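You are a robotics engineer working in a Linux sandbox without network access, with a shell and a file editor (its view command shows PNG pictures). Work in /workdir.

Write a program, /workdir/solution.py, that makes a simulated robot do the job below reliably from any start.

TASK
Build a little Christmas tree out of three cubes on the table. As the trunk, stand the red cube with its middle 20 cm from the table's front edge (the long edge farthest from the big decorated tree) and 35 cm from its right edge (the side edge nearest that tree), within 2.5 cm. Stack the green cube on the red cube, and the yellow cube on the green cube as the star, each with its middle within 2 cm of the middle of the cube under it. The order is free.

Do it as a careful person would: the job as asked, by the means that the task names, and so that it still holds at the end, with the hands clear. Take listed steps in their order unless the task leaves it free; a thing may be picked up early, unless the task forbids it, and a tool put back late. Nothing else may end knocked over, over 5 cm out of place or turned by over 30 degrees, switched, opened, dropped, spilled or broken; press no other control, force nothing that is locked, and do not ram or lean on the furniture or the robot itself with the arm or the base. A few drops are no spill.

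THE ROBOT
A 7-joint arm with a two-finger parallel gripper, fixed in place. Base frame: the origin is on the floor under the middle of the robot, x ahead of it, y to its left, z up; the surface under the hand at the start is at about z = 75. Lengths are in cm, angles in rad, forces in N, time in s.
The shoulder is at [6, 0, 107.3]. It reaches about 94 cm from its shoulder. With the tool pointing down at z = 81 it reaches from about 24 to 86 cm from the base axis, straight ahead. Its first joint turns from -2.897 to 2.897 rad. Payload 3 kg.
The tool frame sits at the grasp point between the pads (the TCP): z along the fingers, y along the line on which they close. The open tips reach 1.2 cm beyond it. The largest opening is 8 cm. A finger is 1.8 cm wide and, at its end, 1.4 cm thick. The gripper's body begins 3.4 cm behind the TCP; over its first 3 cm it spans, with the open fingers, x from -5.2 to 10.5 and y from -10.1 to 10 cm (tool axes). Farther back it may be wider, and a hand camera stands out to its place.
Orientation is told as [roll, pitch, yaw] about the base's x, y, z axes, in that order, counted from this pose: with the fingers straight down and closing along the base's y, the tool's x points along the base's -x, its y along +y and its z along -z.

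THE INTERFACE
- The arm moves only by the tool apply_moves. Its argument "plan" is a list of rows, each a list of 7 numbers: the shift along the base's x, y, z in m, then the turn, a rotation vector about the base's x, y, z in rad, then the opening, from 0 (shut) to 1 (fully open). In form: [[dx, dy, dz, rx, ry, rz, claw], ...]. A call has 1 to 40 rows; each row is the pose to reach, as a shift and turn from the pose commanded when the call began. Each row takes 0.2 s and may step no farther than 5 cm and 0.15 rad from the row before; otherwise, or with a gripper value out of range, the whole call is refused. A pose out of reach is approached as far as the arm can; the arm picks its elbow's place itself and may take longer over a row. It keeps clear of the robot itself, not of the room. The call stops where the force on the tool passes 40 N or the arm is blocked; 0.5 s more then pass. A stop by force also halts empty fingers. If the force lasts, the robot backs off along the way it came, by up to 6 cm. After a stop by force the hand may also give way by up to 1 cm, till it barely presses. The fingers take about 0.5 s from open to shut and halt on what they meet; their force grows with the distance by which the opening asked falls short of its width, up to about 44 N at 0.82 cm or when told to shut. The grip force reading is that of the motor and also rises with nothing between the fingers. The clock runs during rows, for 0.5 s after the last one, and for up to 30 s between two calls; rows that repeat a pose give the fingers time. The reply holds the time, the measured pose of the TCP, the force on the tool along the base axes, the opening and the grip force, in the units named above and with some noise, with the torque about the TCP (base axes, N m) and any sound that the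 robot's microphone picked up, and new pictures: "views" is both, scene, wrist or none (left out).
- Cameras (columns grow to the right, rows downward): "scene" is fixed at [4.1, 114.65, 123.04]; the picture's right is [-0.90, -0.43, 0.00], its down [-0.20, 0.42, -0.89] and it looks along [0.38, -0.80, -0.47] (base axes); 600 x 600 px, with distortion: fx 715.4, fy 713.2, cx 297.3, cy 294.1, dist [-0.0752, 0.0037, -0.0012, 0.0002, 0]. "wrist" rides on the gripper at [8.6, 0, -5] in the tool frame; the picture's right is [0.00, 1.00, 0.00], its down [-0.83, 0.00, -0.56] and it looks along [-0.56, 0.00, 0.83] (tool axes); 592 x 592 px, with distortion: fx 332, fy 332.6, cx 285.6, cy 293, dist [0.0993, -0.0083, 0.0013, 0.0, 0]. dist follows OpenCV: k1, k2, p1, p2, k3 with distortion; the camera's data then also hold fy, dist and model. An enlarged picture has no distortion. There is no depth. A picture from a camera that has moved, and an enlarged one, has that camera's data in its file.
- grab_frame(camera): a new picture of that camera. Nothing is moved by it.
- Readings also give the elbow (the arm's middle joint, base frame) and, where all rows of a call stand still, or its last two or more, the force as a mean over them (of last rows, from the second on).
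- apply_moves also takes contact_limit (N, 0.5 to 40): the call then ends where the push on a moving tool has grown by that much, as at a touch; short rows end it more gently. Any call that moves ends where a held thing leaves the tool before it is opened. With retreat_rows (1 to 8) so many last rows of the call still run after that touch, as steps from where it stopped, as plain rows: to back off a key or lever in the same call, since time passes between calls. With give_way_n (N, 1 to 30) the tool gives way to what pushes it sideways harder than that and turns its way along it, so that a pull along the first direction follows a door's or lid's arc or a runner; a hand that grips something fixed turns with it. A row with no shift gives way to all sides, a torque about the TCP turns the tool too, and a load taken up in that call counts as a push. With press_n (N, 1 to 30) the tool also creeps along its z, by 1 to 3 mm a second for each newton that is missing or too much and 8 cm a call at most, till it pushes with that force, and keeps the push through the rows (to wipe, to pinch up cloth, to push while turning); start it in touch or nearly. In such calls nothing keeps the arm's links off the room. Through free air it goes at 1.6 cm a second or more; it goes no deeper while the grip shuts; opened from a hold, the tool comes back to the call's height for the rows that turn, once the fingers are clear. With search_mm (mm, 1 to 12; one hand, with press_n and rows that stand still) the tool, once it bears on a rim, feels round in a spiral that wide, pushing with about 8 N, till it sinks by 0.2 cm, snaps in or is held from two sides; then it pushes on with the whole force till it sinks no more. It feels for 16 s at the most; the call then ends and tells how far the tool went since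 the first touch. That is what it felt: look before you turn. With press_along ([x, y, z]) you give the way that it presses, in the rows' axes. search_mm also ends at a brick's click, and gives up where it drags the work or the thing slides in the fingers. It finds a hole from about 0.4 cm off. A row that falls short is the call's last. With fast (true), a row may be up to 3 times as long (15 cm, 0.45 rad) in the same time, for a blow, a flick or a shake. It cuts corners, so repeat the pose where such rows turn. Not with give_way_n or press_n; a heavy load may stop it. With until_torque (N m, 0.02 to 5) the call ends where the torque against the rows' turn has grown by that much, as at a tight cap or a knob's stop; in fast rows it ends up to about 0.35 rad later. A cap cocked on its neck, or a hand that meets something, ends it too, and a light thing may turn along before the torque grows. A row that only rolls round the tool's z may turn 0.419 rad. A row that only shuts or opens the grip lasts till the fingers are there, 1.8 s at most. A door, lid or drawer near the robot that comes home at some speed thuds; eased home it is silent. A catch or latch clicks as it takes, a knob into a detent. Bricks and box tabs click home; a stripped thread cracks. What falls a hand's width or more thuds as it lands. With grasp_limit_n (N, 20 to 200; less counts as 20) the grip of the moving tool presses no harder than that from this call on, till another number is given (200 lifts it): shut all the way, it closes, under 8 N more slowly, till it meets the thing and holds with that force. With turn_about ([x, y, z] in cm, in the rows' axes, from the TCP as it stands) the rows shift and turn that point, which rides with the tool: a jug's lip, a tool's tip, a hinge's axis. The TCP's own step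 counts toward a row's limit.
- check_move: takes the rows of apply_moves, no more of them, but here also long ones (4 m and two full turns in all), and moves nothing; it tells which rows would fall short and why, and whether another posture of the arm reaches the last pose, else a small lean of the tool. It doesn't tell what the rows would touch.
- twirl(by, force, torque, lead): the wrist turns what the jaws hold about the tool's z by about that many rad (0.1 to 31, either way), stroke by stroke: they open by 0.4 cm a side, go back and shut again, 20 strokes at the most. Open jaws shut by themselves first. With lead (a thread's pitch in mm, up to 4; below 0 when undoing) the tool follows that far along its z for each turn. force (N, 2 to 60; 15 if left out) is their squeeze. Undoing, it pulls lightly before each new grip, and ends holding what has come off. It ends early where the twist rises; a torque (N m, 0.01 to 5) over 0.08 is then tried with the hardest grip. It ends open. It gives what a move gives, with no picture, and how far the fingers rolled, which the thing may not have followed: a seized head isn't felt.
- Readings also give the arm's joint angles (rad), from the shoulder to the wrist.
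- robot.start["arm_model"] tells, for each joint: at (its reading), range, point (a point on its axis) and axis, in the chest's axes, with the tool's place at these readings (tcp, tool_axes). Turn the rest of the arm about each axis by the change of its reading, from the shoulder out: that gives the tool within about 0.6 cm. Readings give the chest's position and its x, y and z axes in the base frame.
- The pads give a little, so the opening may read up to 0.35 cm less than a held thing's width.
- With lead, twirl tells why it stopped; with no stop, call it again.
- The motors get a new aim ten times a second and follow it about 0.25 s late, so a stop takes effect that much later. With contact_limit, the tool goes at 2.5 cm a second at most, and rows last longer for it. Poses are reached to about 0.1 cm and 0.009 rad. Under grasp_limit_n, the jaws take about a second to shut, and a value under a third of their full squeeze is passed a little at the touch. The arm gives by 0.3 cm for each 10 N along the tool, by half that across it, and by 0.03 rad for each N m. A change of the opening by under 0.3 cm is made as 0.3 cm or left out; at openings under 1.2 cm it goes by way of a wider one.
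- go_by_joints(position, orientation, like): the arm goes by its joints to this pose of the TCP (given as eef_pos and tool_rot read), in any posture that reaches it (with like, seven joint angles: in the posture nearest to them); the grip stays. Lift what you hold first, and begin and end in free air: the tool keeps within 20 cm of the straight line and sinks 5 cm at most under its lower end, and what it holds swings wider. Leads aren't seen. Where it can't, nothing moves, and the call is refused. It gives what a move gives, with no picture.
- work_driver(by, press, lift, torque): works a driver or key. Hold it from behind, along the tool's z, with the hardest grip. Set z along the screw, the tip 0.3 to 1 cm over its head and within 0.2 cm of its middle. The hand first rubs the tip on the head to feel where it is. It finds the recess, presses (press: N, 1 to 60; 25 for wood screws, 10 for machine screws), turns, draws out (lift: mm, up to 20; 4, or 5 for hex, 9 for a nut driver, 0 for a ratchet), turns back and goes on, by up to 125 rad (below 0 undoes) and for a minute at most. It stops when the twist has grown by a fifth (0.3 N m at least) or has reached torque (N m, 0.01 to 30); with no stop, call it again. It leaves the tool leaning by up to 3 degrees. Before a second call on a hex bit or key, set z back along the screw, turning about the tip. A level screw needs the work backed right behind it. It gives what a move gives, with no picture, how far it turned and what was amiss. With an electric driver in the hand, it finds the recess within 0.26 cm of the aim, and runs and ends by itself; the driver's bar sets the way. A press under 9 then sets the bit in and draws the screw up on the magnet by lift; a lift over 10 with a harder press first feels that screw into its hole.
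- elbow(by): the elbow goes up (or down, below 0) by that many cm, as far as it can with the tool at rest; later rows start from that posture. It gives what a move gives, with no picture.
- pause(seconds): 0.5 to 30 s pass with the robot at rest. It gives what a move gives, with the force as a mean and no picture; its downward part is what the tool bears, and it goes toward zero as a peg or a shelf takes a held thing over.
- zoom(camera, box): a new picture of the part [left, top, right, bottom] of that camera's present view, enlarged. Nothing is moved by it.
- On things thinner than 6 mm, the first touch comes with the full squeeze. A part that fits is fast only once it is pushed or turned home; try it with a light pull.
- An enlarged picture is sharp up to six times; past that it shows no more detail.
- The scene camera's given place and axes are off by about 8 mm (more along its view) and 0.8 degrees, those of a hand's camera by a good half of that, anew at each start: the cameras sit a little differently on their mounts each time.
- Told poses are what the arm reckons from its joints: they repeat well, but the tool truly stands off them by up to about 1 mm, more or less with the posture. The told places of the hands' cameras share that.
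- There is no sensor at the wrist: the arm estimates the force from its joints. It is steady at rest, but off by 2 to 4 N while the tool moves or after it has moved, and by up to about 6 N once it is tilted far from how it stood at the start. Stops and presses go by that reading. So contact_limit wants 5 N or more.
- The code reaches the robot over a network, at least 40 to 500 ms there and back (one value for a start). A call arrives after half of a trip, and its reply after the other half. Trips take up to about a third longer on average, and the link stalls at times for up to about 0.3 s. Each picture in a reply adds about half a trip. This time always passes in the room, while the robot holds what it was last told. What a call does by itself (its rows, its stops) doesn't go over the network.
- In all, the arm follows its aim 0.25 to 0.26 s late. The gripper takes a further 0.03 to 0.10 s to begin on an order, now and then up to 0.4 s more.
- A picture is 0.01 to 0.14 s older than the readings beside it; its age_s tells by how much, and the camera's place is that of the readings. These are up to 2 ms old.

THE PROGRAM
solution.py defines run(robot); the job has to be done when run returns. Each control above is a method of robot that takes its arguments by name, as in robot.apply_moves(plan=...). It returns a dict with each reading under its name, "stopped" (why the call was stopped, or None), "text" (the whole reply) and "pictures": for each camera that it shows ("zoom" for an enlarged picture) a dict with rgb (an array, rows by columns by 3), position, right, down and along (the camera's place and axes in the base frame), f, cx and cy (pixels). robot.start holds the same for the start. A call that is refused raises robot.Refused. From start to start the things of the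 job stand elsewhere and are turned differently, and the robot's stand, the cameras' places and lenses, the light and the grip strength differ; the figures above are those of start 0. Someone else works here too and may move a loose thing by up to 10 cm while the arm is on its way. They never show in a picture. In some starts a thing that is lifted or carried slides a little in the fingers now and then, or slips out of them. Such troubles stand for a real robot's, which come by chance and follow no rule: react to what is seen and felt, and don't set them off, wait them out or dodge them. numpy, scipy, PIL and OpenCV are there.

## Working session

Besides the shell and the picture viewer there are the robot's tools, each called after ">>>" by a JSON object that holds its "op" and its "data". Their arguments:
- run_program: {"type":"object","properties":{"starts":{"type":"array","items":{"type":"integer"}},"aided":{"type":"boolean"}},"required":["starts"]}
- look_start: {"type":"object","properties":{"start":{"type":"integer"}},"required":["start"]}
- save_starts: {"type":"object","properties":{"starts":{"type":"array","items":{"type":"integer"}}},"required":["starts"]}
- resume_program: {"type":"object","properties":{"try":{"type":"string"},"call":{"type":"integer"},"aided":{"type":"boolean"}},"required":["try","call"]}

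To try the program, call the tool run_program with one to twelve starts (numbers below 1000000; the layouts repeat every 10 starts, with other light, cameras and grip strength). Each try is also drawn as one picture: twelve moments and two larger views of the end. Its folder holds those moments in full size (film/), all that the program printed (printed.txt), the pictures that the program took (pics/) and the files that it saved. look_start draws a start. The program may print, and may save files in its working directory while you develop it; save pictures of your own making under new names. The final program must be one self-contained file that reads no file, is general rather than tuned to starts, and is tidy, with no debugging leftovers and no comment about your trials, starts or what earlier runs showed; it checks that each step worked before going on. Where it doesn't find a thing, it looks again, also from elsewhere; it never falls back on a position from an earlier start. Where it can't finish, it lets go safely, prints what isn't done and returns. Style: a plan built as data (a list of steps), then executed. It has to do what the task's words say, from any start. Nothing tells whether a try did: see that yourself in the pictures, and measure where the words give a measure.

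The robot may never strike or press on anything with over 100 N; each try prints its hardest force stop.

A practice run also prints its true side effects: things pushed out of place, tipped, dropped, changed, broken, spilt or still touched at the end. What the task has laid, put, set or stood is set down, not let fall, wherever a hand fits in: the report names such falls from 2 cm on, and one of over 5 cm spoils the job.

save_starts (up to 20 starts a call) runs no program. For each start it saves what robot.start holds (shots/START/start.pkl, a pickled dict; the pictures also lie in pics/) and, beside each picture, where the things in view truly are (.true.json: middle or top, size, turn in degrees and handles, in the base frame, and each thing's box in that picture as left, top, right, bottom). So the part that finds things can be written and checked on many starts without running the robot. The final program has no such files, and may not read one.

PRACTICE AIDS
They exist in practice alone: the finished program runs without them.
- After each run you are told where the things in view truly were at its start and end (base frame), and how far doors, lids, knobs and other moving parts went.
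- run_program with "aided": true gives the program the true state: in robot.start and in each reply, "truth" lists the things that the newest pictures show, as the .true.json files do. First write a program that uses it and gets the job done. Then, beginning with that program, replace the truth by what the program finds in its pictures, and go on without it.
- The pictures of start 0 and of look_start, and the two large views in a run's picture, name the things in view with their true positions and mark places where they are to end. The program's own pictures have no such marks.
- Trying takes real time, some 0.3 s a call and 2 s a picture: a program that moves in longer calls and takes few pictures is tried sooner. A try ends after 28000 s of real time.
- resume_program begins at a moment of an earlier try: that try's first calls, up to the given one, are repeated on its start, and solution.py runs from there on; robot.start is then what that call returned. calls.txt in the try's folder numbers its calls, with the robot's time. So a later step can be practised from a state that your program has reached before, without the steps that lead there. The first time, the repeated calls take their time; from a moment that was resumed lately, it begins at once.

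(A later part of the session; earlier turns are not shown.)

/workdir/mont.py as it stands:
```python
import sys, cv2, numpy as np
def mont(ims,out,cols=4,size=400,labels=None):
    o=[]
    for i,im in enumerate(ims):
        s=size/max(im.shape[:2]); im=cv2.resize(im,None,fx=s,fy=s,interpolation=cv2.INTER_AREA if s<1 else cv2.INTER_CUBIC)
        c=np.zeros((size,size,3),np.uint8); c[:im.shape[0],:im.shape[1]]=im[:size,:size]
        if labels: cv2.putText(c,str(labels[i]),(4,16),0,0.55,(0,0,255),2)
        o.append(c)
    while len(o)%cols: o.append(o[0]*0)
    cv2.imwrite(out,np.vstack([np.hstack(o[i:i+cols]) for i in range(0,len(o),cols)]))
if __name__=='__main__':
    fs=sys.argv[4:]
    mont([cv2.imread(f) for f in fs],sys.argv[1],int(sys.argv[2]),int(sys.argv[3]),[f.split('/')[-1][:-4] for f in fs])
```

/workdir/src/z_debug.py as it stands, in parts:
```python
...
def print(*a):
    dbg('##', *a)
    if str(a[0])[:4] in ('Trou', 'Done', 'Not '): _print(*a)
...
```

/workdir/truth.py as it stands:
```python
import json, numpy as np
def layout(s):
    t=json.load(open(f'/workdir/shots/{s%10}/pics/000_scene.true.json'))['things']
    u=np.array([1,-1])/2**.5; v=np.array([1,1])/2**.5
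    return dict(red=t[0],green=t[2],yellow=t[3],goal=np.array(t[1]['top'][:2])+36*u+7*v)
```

View /workdir/pics/a.png

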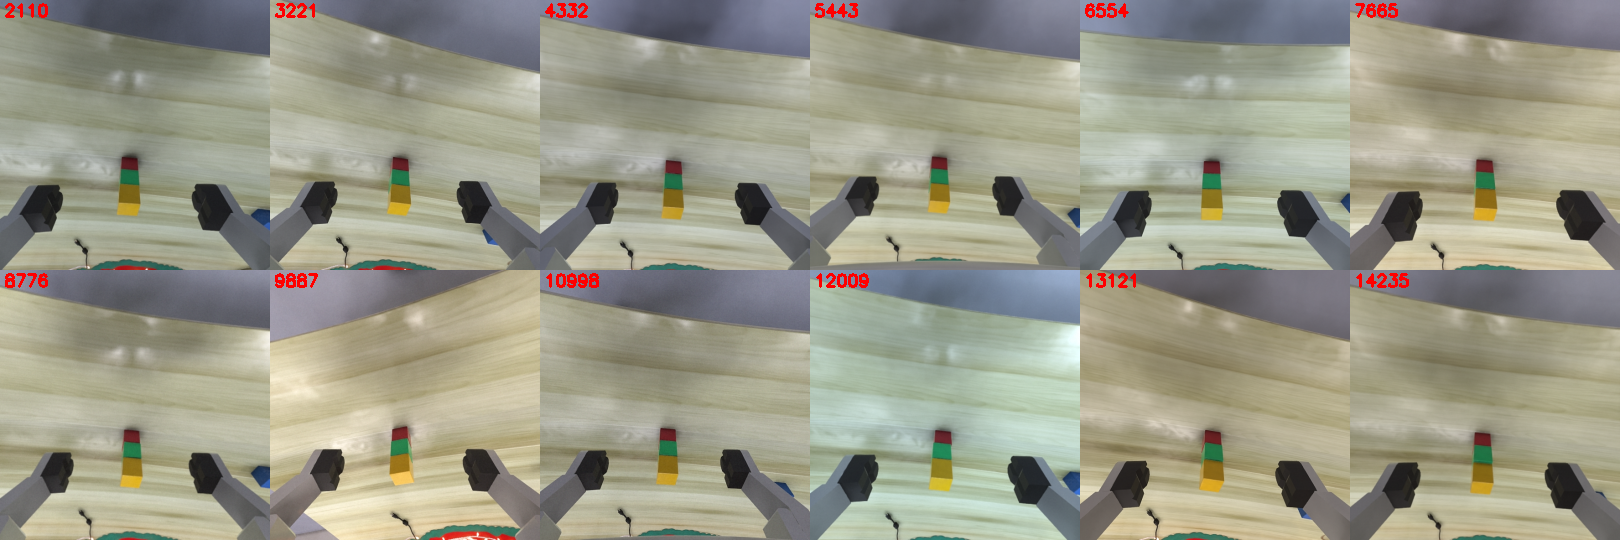

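View /workdir/runs/015_start3221/film.png

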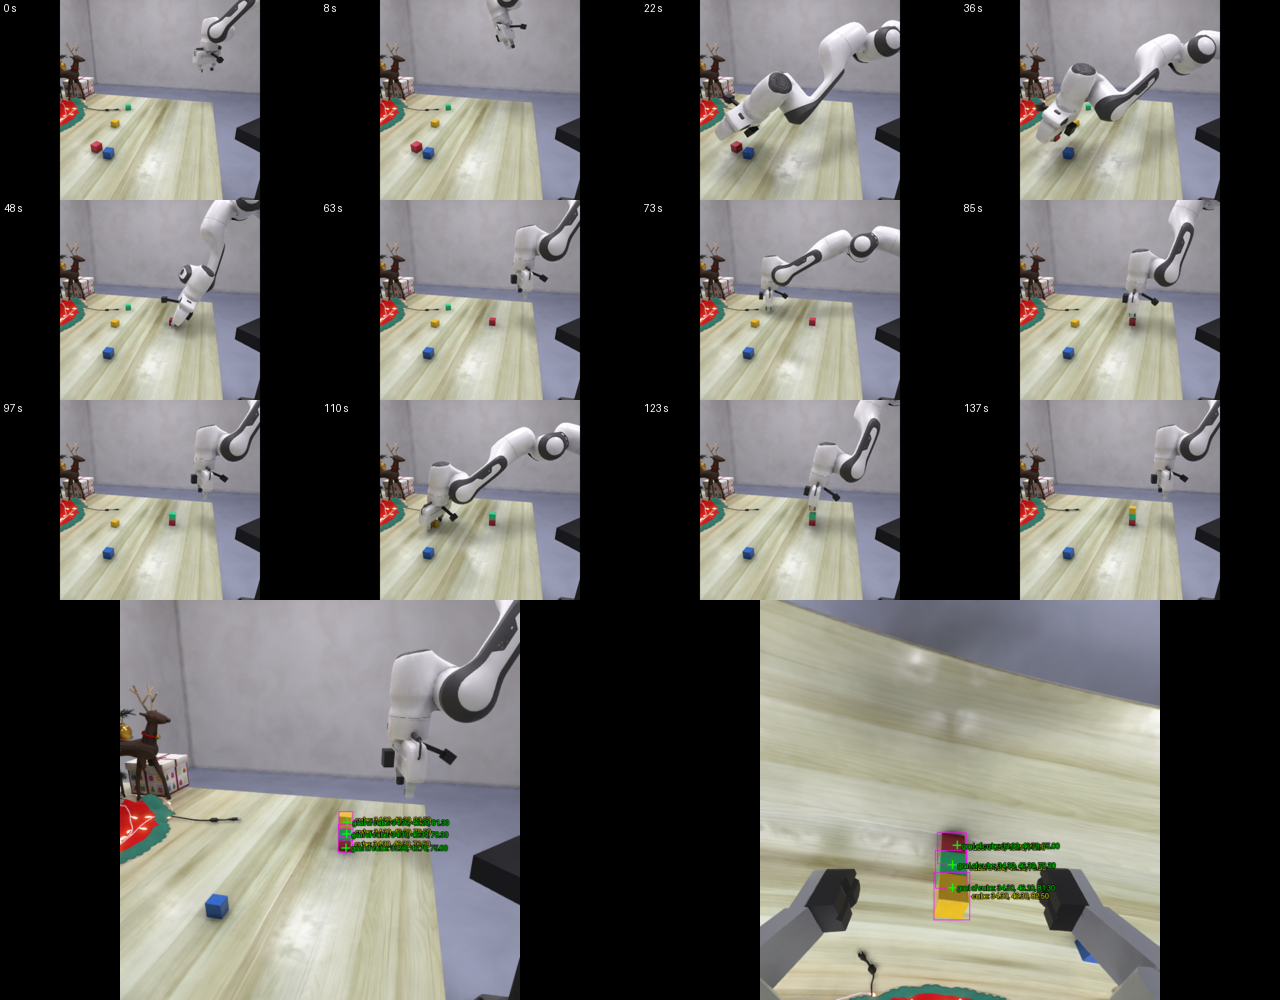

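>>> {"op": "run_program", "data": {"starts": [731940,58261,904372,246183,617594,389705,872816,153927,495038,760149,328451,941763]}}

```text
start 731940: the program ran to its end; ended at 128 s after 77 calls; force stops 0; side effects: none; picture: runs/016_start731940/film.png
truly, at the start (base frame, cm): cube middle [29.2, 75.6, 76.5], turned -64.0 degrees; table front edge top [7.0, 63.6, 75.0], turned -45.0 degrees; cube middle [59.8, 48.5, 76.5], turned -167.0 degrees; cube middle [47.9, 56.2, 76.5], turned -58.0 degrees; cube middle [22.3, 73.8, 76.5], turned -45.0 degrees
truly, at the end (base frame, cm): cube middle [38.0, 43.1, 76.5], turned -45.0 degrees; table front edge top [7.0, 63.6, 75.0], turned -45.0 degrees; cube middle [38.1, 43.2, 79.5], turned -134.0 degrees; cube middle [38.1, 43.3, 82.5], turned -43.0 degrees; cube middle [22.3, 73.8, 76.5], turned -45.0 degrees
truly, parts that move: read key slides from 0 (shut) to 2 (open) mm: -0 at the start, -0 to -0 on the way, -0 at the end
free hand
survey
measure spot
pick red
place red
inspect red
pick green
place green
inspect green
pick yellow
place yellow
inspect yellow
Done: the red, green and yellow cubes stand stacked at the trunk's place.

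start 58261: the program ran to its end; ended at 136 s after 78 calls; force stops 0; side effects: none; picture: runs/016_start58261/film.png
truly, at the start (base frame, cm): cube middle [32.1, 82.6, 76.5], turned -62.0 degrees; table front edge top [3.5, 67.2, 75.0], turned -45.0 degrees; cube middle [62.7, 56.8, 76.5], turned -21.0 degrees; cube middle [47.0, 70.1, 76.5], turned 125.0 degrees
truly, at the end (base frame, cm): cube middle [34.5, 46.4, 76.5], turned -45.0 degrees; table front edge top [3.5, 67.2, 75.0], turned -45.0 degrees; cube middle [34.6, 46.5, 79.5], turned -46.0 degrees; cube middle [34.6, 46.5, 82.5], turned 134.0 degrees
truly, parts that move: read key slides from 0 (shut) to 2 (open) mm: -0 at the start, -0 to -0 on the way, -0 at the end; turntable key slides from 0 (shut) to 2 (open) mm: -0 at the start, -0 to -0 on the way, -0 at the end; turntable plate turns from 0 (shut) to 360 (open) degrees: 0 at the start, 0 to 0 on the way, 0 at the end
free hand
survey
measure spot
pick red
place red
inspect red
pick green
place green
inspect green
pick yellow
place yellow
inspect yellow
Done: the red, green and yellow cubes stand stacked at the trunk's place.

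start 904372: the program ran to its end; ended at 114 s after 71 calls; force stops 0; side effects: none; picture: runs/016_start904372/film.png
truly, at the start (base frame, cm): cube middle [41.9, 69.1, 76.5], turned 44.0 degrees; cube middle [61.4, 56.0, 76.5], turned -81.0 degrees; cube middle [53.5, 58.9, 76.5], turned -41.0 degrees; barrel plug middle [72.0, 62.4, 75.5], turned 153.0 degrees
truly, at the end (base frame, cm): cube middle [41.7, 46.4, 76.5], turned 45.0 degrees; cube middle [41.7, 46.5, 79.5], turned -45.0 degrees; cube middle [41.7, 46.6, 82.5], turned -44.0 degrees
free hand
survey
measure spot
pick red
place red
inspect red
pick green
place green
inspect green
pick yellow
place yellow
inspect yellow
Done: the red, green and yellow cubes stand stacked at the trunk's place.

start 246183: the program ran to its end; ended at 98 s after 73 calls; force stops 0; side effects: none; picture: runs/016_start246183/film.png
truly, at the start (base frame, cm): cube middle [33.4, 69.5, 76.5], turned 123.0 degrees; cube middle [59.0, 50.2, 76.5], turned 68.0 degrees; cube middle [47.7, 58.9, 76.5], turned -17.0 degrees
truly, at the end (base frame, cm): cube middle [38.1, 42.9, 76.5], turned 135.0 degrees; cube middle [38.2, 43.0, 79.5], turned 45.0 degrees; cube middle [38.2, 43.1, 82.5], turned -45.0 degrees
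free hand
survey
measure spot
pick red
place red
inspect red
pick green
place green
inspect green
pick yellow
place yellow
inspect yellow
Done: the red, green and yellow cubes stand stacked at the trunk's place.

start 617594: the program ran to its end; ended at 114 s after 75 calls; force stops 0; side effects: none; picture: runs/016_start617594/film.png
truly, at the start (base frame, cm): cube middle [38.1, 67.4, 76.5], turned -68.0 degrees; table front edge top [14.1, 63.6, 75.0], turned -45.0 degrees; cube middle [65.7, 45.7, 76.5], turned -21.0 degrees; cube middle [58.0, 50.1, 76.5], turned -22.0 degrees
truly, at the end (base frame, cm): cube middle [44.9, 42.9, 76.5], turned -45.0 degrees; table front edge top [14.1, 63.6, 75.0], turned -45.0 degrees; cube middle [45.0, 42.9, 79.5], turned -44.0 degrees; cube middle [45.0, 43.0, 82.5], turned -44.0 degrees; cube middle [29.2, 68.8, 76.5], turned -45.0 degrees
free hand
survey
measure spot
pick red
place red
inspect red
pick green
place green
inspect green
pick yellow
place yellow
inspect yellow
Done: the red, green and yellow cubes stand stacked at the trunk's place.

start 389705: the program ran to its end; ended at 107 s after 79 calls; force stops 0; side effects: none; picture: runs/016_start389705/film.png
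truly, at the start (base frame, cm): cube middle [37.5, 78.6, 76.5], turned -33.0 degrees; table front edge top [10.6, 67.2, 75.0], turned -45.0 degrees; cube middle [61.4, 61.1, 76.5], turned 80.0 degrees; cube middle [48.8, 68.2, 76.5], turned 27.0 degrees
truly, at the end (base frame, cm): cube middle [41.1, 46.4, 76.5], turned -45.0 degrees; table front edge top [10.6, 67.2, 75.0], turned -45.0 degrees; cube middle [41.0, 46.4, 79.5], turned 46.0 degrees; cube middle [41.1, 46.4, 82.5], turned 46.0 degrees; cube middle [31.2, 77.9, 76.5], turned -45.0 degrees
truly, parts that move: read key slides from 0 (shut) to 2 (open) mm: -0 at the start, -0 to -0 on the way, -0 at the end
free hand
survey
measure spot
pick red
place red
inspect red
pick green
place green
inspect green
pick yellow
place yellow
inspect yellow
Done: the red, green and yellow cubes stand stacked at the trunk's place.

start 872816: the program ran to its end; ended at 124 s after 73 calls; force stops 0; side effects: none; picture: runs/016_start872816/film.png
truly, at the start (base frame, cm): cube middle [36.3, 69.4, 76.5], turned -147.0 degrees; table front edge top [10.6, 67.2, 75.0], turned -45.0 degrees; cube middle [58.6, 53.4, 76.5], turned 72.0 degrees; cube middle [43.1, 62.6, 76.5], turned -23.0 degrees; cube middle [25.0, 71.6, 76.5], turned -45.0 degrees
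truly, at the end (base frame, cm): cube middle [41.6, 46.4, 76.5], turned -135.0 degrees; table front edge top [10.6, 67.2, 75.0], turned -45.0 degrees; cube middle [41.6, 46.3, 79.5], turned 44.0 degrees; cube middle [41.8, 46.4, 82.5], turned -45.0 degrees; cube middle [25.0, 71.6, 76.5], turned -45.0 degrees
free hand
survey
measure spot
pick red
place red
inspect red
pick green
place green
inspect green
pick yellow
place yellow
inspect yellow
Done: the red, green and yellow cubes stand stacked at the trunk's place.

start 153927: the program ran to its end; ended at 115 s after 73 calls; force stops 0; side effects: none; picture: runs/016_start153927/film.png
truly, at the start (base frame, cm): cube middle [46.4, 59.6, 76.5], turned -151.0 degrees; table front edge top [17.7, 46.0, 75.0], turned -45.0 degrees; cube middle [75.9, 36.5, 76.5], turned 112.0 degrees; cube middle [59.2, 48.0, 76.5], turned -15.0 degrees; cube middle [39.2, 57.6, 76.5], turned -45.0 degrees
truly, at the end (base frame, cm): cube middle [48.8, 25.1, 76.5], turned -135.0 degrees; table front edge top [17.7, 46.0, 75.0], turned -45.0 degrees; cube middle [48.9, 25.2, 79.5], turned 136.0 degrees; cube middle [49.0, 25.2, 82.5], turned -45.0 degrees; cube middle [39.2, 57.6, 76.5], turned -45.0 degrees
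free hand
survey
measure spot
pick red
place red
inspect red
pick green
place green
inspect green
pick yellow
place yellow
inspect yellow
Done: the red, green and yellow cubes stand stacked at the trunk's place.

start 495038: the program ran to its end; ended at 126 s after 75 calls; force stops 0; side effects: none; picture: runs/016_start495038/film.png
truly, at the start (base frame, cm): cube middle [43.3, 73.3, 76.5], turned -32.0 degrees; table front edge top [10.6, 67.2, 75.0], turned -45.0 degrees; cube middle [65.1, 56.6, 76.5], turned -160.0 degrees; cube middle [59.8, 58.4, 76.5], turned -51.0 degrees
truly, at the end (base frame, cm): cube middle [41.1, 46.1, 76.5], turned -45.0 degrees; table front edge top [10.6, 67.2, 75.0], turned -45.0 degrees; cube middle [41.2, 46.2, 79.5], turned -134.0 degrees; cube middle [41.1, 46.2, 82.5], turned -44.0 degrees
free hand
survey
measure spot
pick red
place red
inspect red
pick green
place green
inspect green
pick yellow
place yellow
inspect yellow
Done: the red, green and yellow cubes stand stacked at the trunk's place.

start 760149: the program ran to its end; ended at 105 s after 75 calls; force stops 0; side effects: none; picture: runs/016_start760149/film.png
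truly, at the start (base frame, cm): cube middle [37.5, 69.1, 76.5], turned -38.0 degrees; table front edge top [10.6, 67.2, 75.0], turned -45.0 degrees; cube middle [62.0, 49.0, 76.5], turned -21.0 degrees; cube middle [55.9, 51.1, 76.5], turned -130.0 degrees; cube middle [25.4, 72.1, 76.5], turned -45.0 degrees
truly, at the end (base frame, cm): cube middle [41.3, 46.5, 76.5], turned -45.0 degrees; cube middle [41.3, 46.4, 79.5], turned -44.0 degrees; cube middle [41.4, 46.5, 82.5], turned -134.0 degrees; cube middle [25.4, 72.1, 76.5], turned -45.0 degrees
truly, parts that move: read key slides from 0 (shut) to 2 (open) mm: -0 at the start, -0 to -0 on the way, -0 at the end
free hand
survey
measure spot
pick red
place red
inspect red
pick green
place green
inspect green
pick yellow
place yellow
inspect yellow
Done: the red, green and yellow cubes stand stacked at the trunk's place.

start 328451: the program ran to its end; ended at 119 s after 83 calls; force stops 0; side effects: none; picture: runs/016_start328451/film.png
truly, at the start (base frame, cm): cube middle [32.1, 82.6, 76.5], turned -62.0 degrees; table front edge top [3.5, 67.2, 75.0], turned -45.0 degrees; cube middle [62.7, 56.8, 76.5], turned -21.0 degrees; cube middle [47.0, 70.1, 76.5], turned 125.0 degrees
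truly, at the end (base frame, cm): cube middle [34.3, 46.5, 76.5], turned -45.0 degrees; table front edge top [3.5, 67.2, 75.0], turned -45.0 degrees; cube middle [34.4, 46.5, 79.5], turned -45.0 degrees; cube middle [34.4, 46.6, 82.5], turned 134.0 degrees
truly, parts that move: read key slides from 0 (shut) to 2 (open) mm: -0 at the start, -0 to -0 on the way, -0 at the end
free hand
survey
measure spot
pick red
place red
inspect red
pick green
place green
inspect green
pick yellow
place yellow
inspect yellow
Done: the red, green and yellow cubes stand stacked at the trunk's place.

start 941763: the program ran to its end; ended at 108 s after 73 calls; force stops 0; side effects: none; picture: runs/016_start941763/film.png
truly, at the start (base frame, cm): cube middle [33.4, 69.5, 76.5], turned 123.0 degrees; table front edge top [7.1, 63.6, 75.0], turned -45.0 degrees; cube middle [59.0, 50.2, 76.5], turned 68.0 degrees; cube middle [47.7, 58.9, 76.5], turned -17.0 degrees; barrel plug middle [68.4, 58.8, 75.5], turned 153.0 degrees
truly, at the end (base frame, cm): cube middle [37.9, 43.2, 76.5], turned 135.0 degrees; table front edge top [7.1, 63.6, 75.0], turned -45.0 degrees; cube middle [37.9, 43.2, 79.5], turned 45.0 degrees; cube middle [37.9, 43.2, 82.5], turned -45.0 degrees
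free hand
survey
measure spot
pick red
place red
inspect red
pick green
place green
inspect green
pick yellow
place yellow
inspect yellow
Done: the red, green and yellow cubes stand stacked at the trunk's place.
```

```bash
cd /workdir && python3 - <<'E'
import numpy as np, glob, cv2
from truth import layout
from mont import mont
R={731940:[(38.0,43.1),(38.1,43.2),(38.1,43.3)],58261:[(34.5,46.4),(34.6,46.5),(34.6,46.5)],904372:[(41.7,46.4),(41.7,46.5),(41.7,46.6)],246183:[(38.1,42.9),(38.2,43.0),(38.2,43.1)],
617594:[(44.9,42.9),(45.0,42.9),(45.0,43.0)],389705:[(41.1,46.4),(41.0,46.4),(41.1,46.4)],872816:[(41.6,46.4),(41.6,46.3),(41.8,46.4)],153927:[(48.8,25.1),(48.9,25.2),(49.0,25.2)],
495038:[(41.1,46.1),(41.2,46.2),(41.1,46.2)],760149:[(41.3,46.5),(41.3,46.4),(41.4,46.5)],328451:[(34.3,46.5),(34.4,46.5),(34.4,46.6)],941763:[(37.9,43.2)]*3}
ims=[]
for s,p in R.items():
    print(s, np.linalg.norm(np.diff([layout(s)['goal'],*p],axis=0),axis=1).round(2))
    ims.append(cv2.imread(sorted(glob.glob(f'runs/016_start{s}/pics/*wrist*.png')+glob.glob(f'runs/016_start{s}/pics/*wrist*.jpg'))[-1]))
mont(ims,'pics/a.png',6,270,[str(s) for s in R])
E
cmp solution.py runs/016_start731940/solution.py && echo same
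```

```text
731940 [0.49 0.14 0.1 ]
58261 [0.66 0.14 0.  ]
904372 [0.75 0.1  0.1 ]
246183 [0.72 0.14 0.1 ]
617594 [0.44 0.1  0.1 ]
389705 [0.31 0.1  0.1 ]
872816 [0.66 0.1  0.22]
153927 [0.8  0.14 0.1 ]
495038 [0.6  0.14 0.1 ]
760149 [0.35 0.1  0.14]
328451 [0.44 0.1  0.1 ]
941763 [0.51 0.   0.  ]
same
```

View /workdir/pics/a.png

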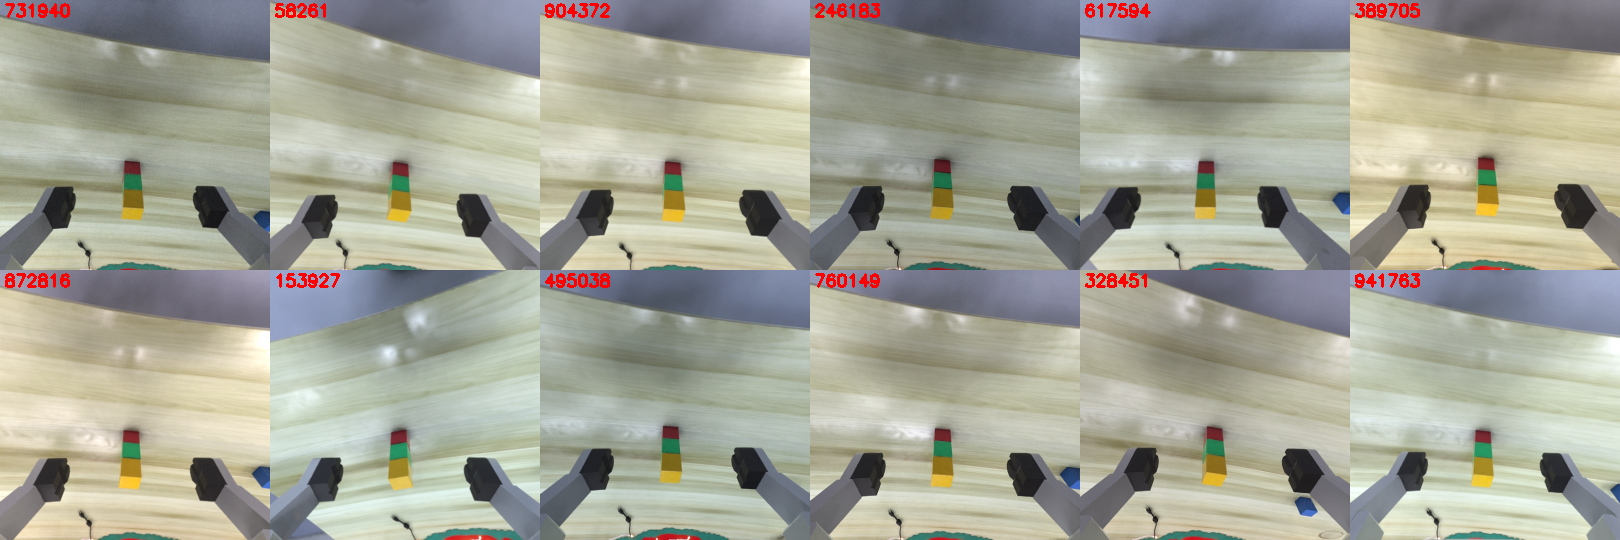

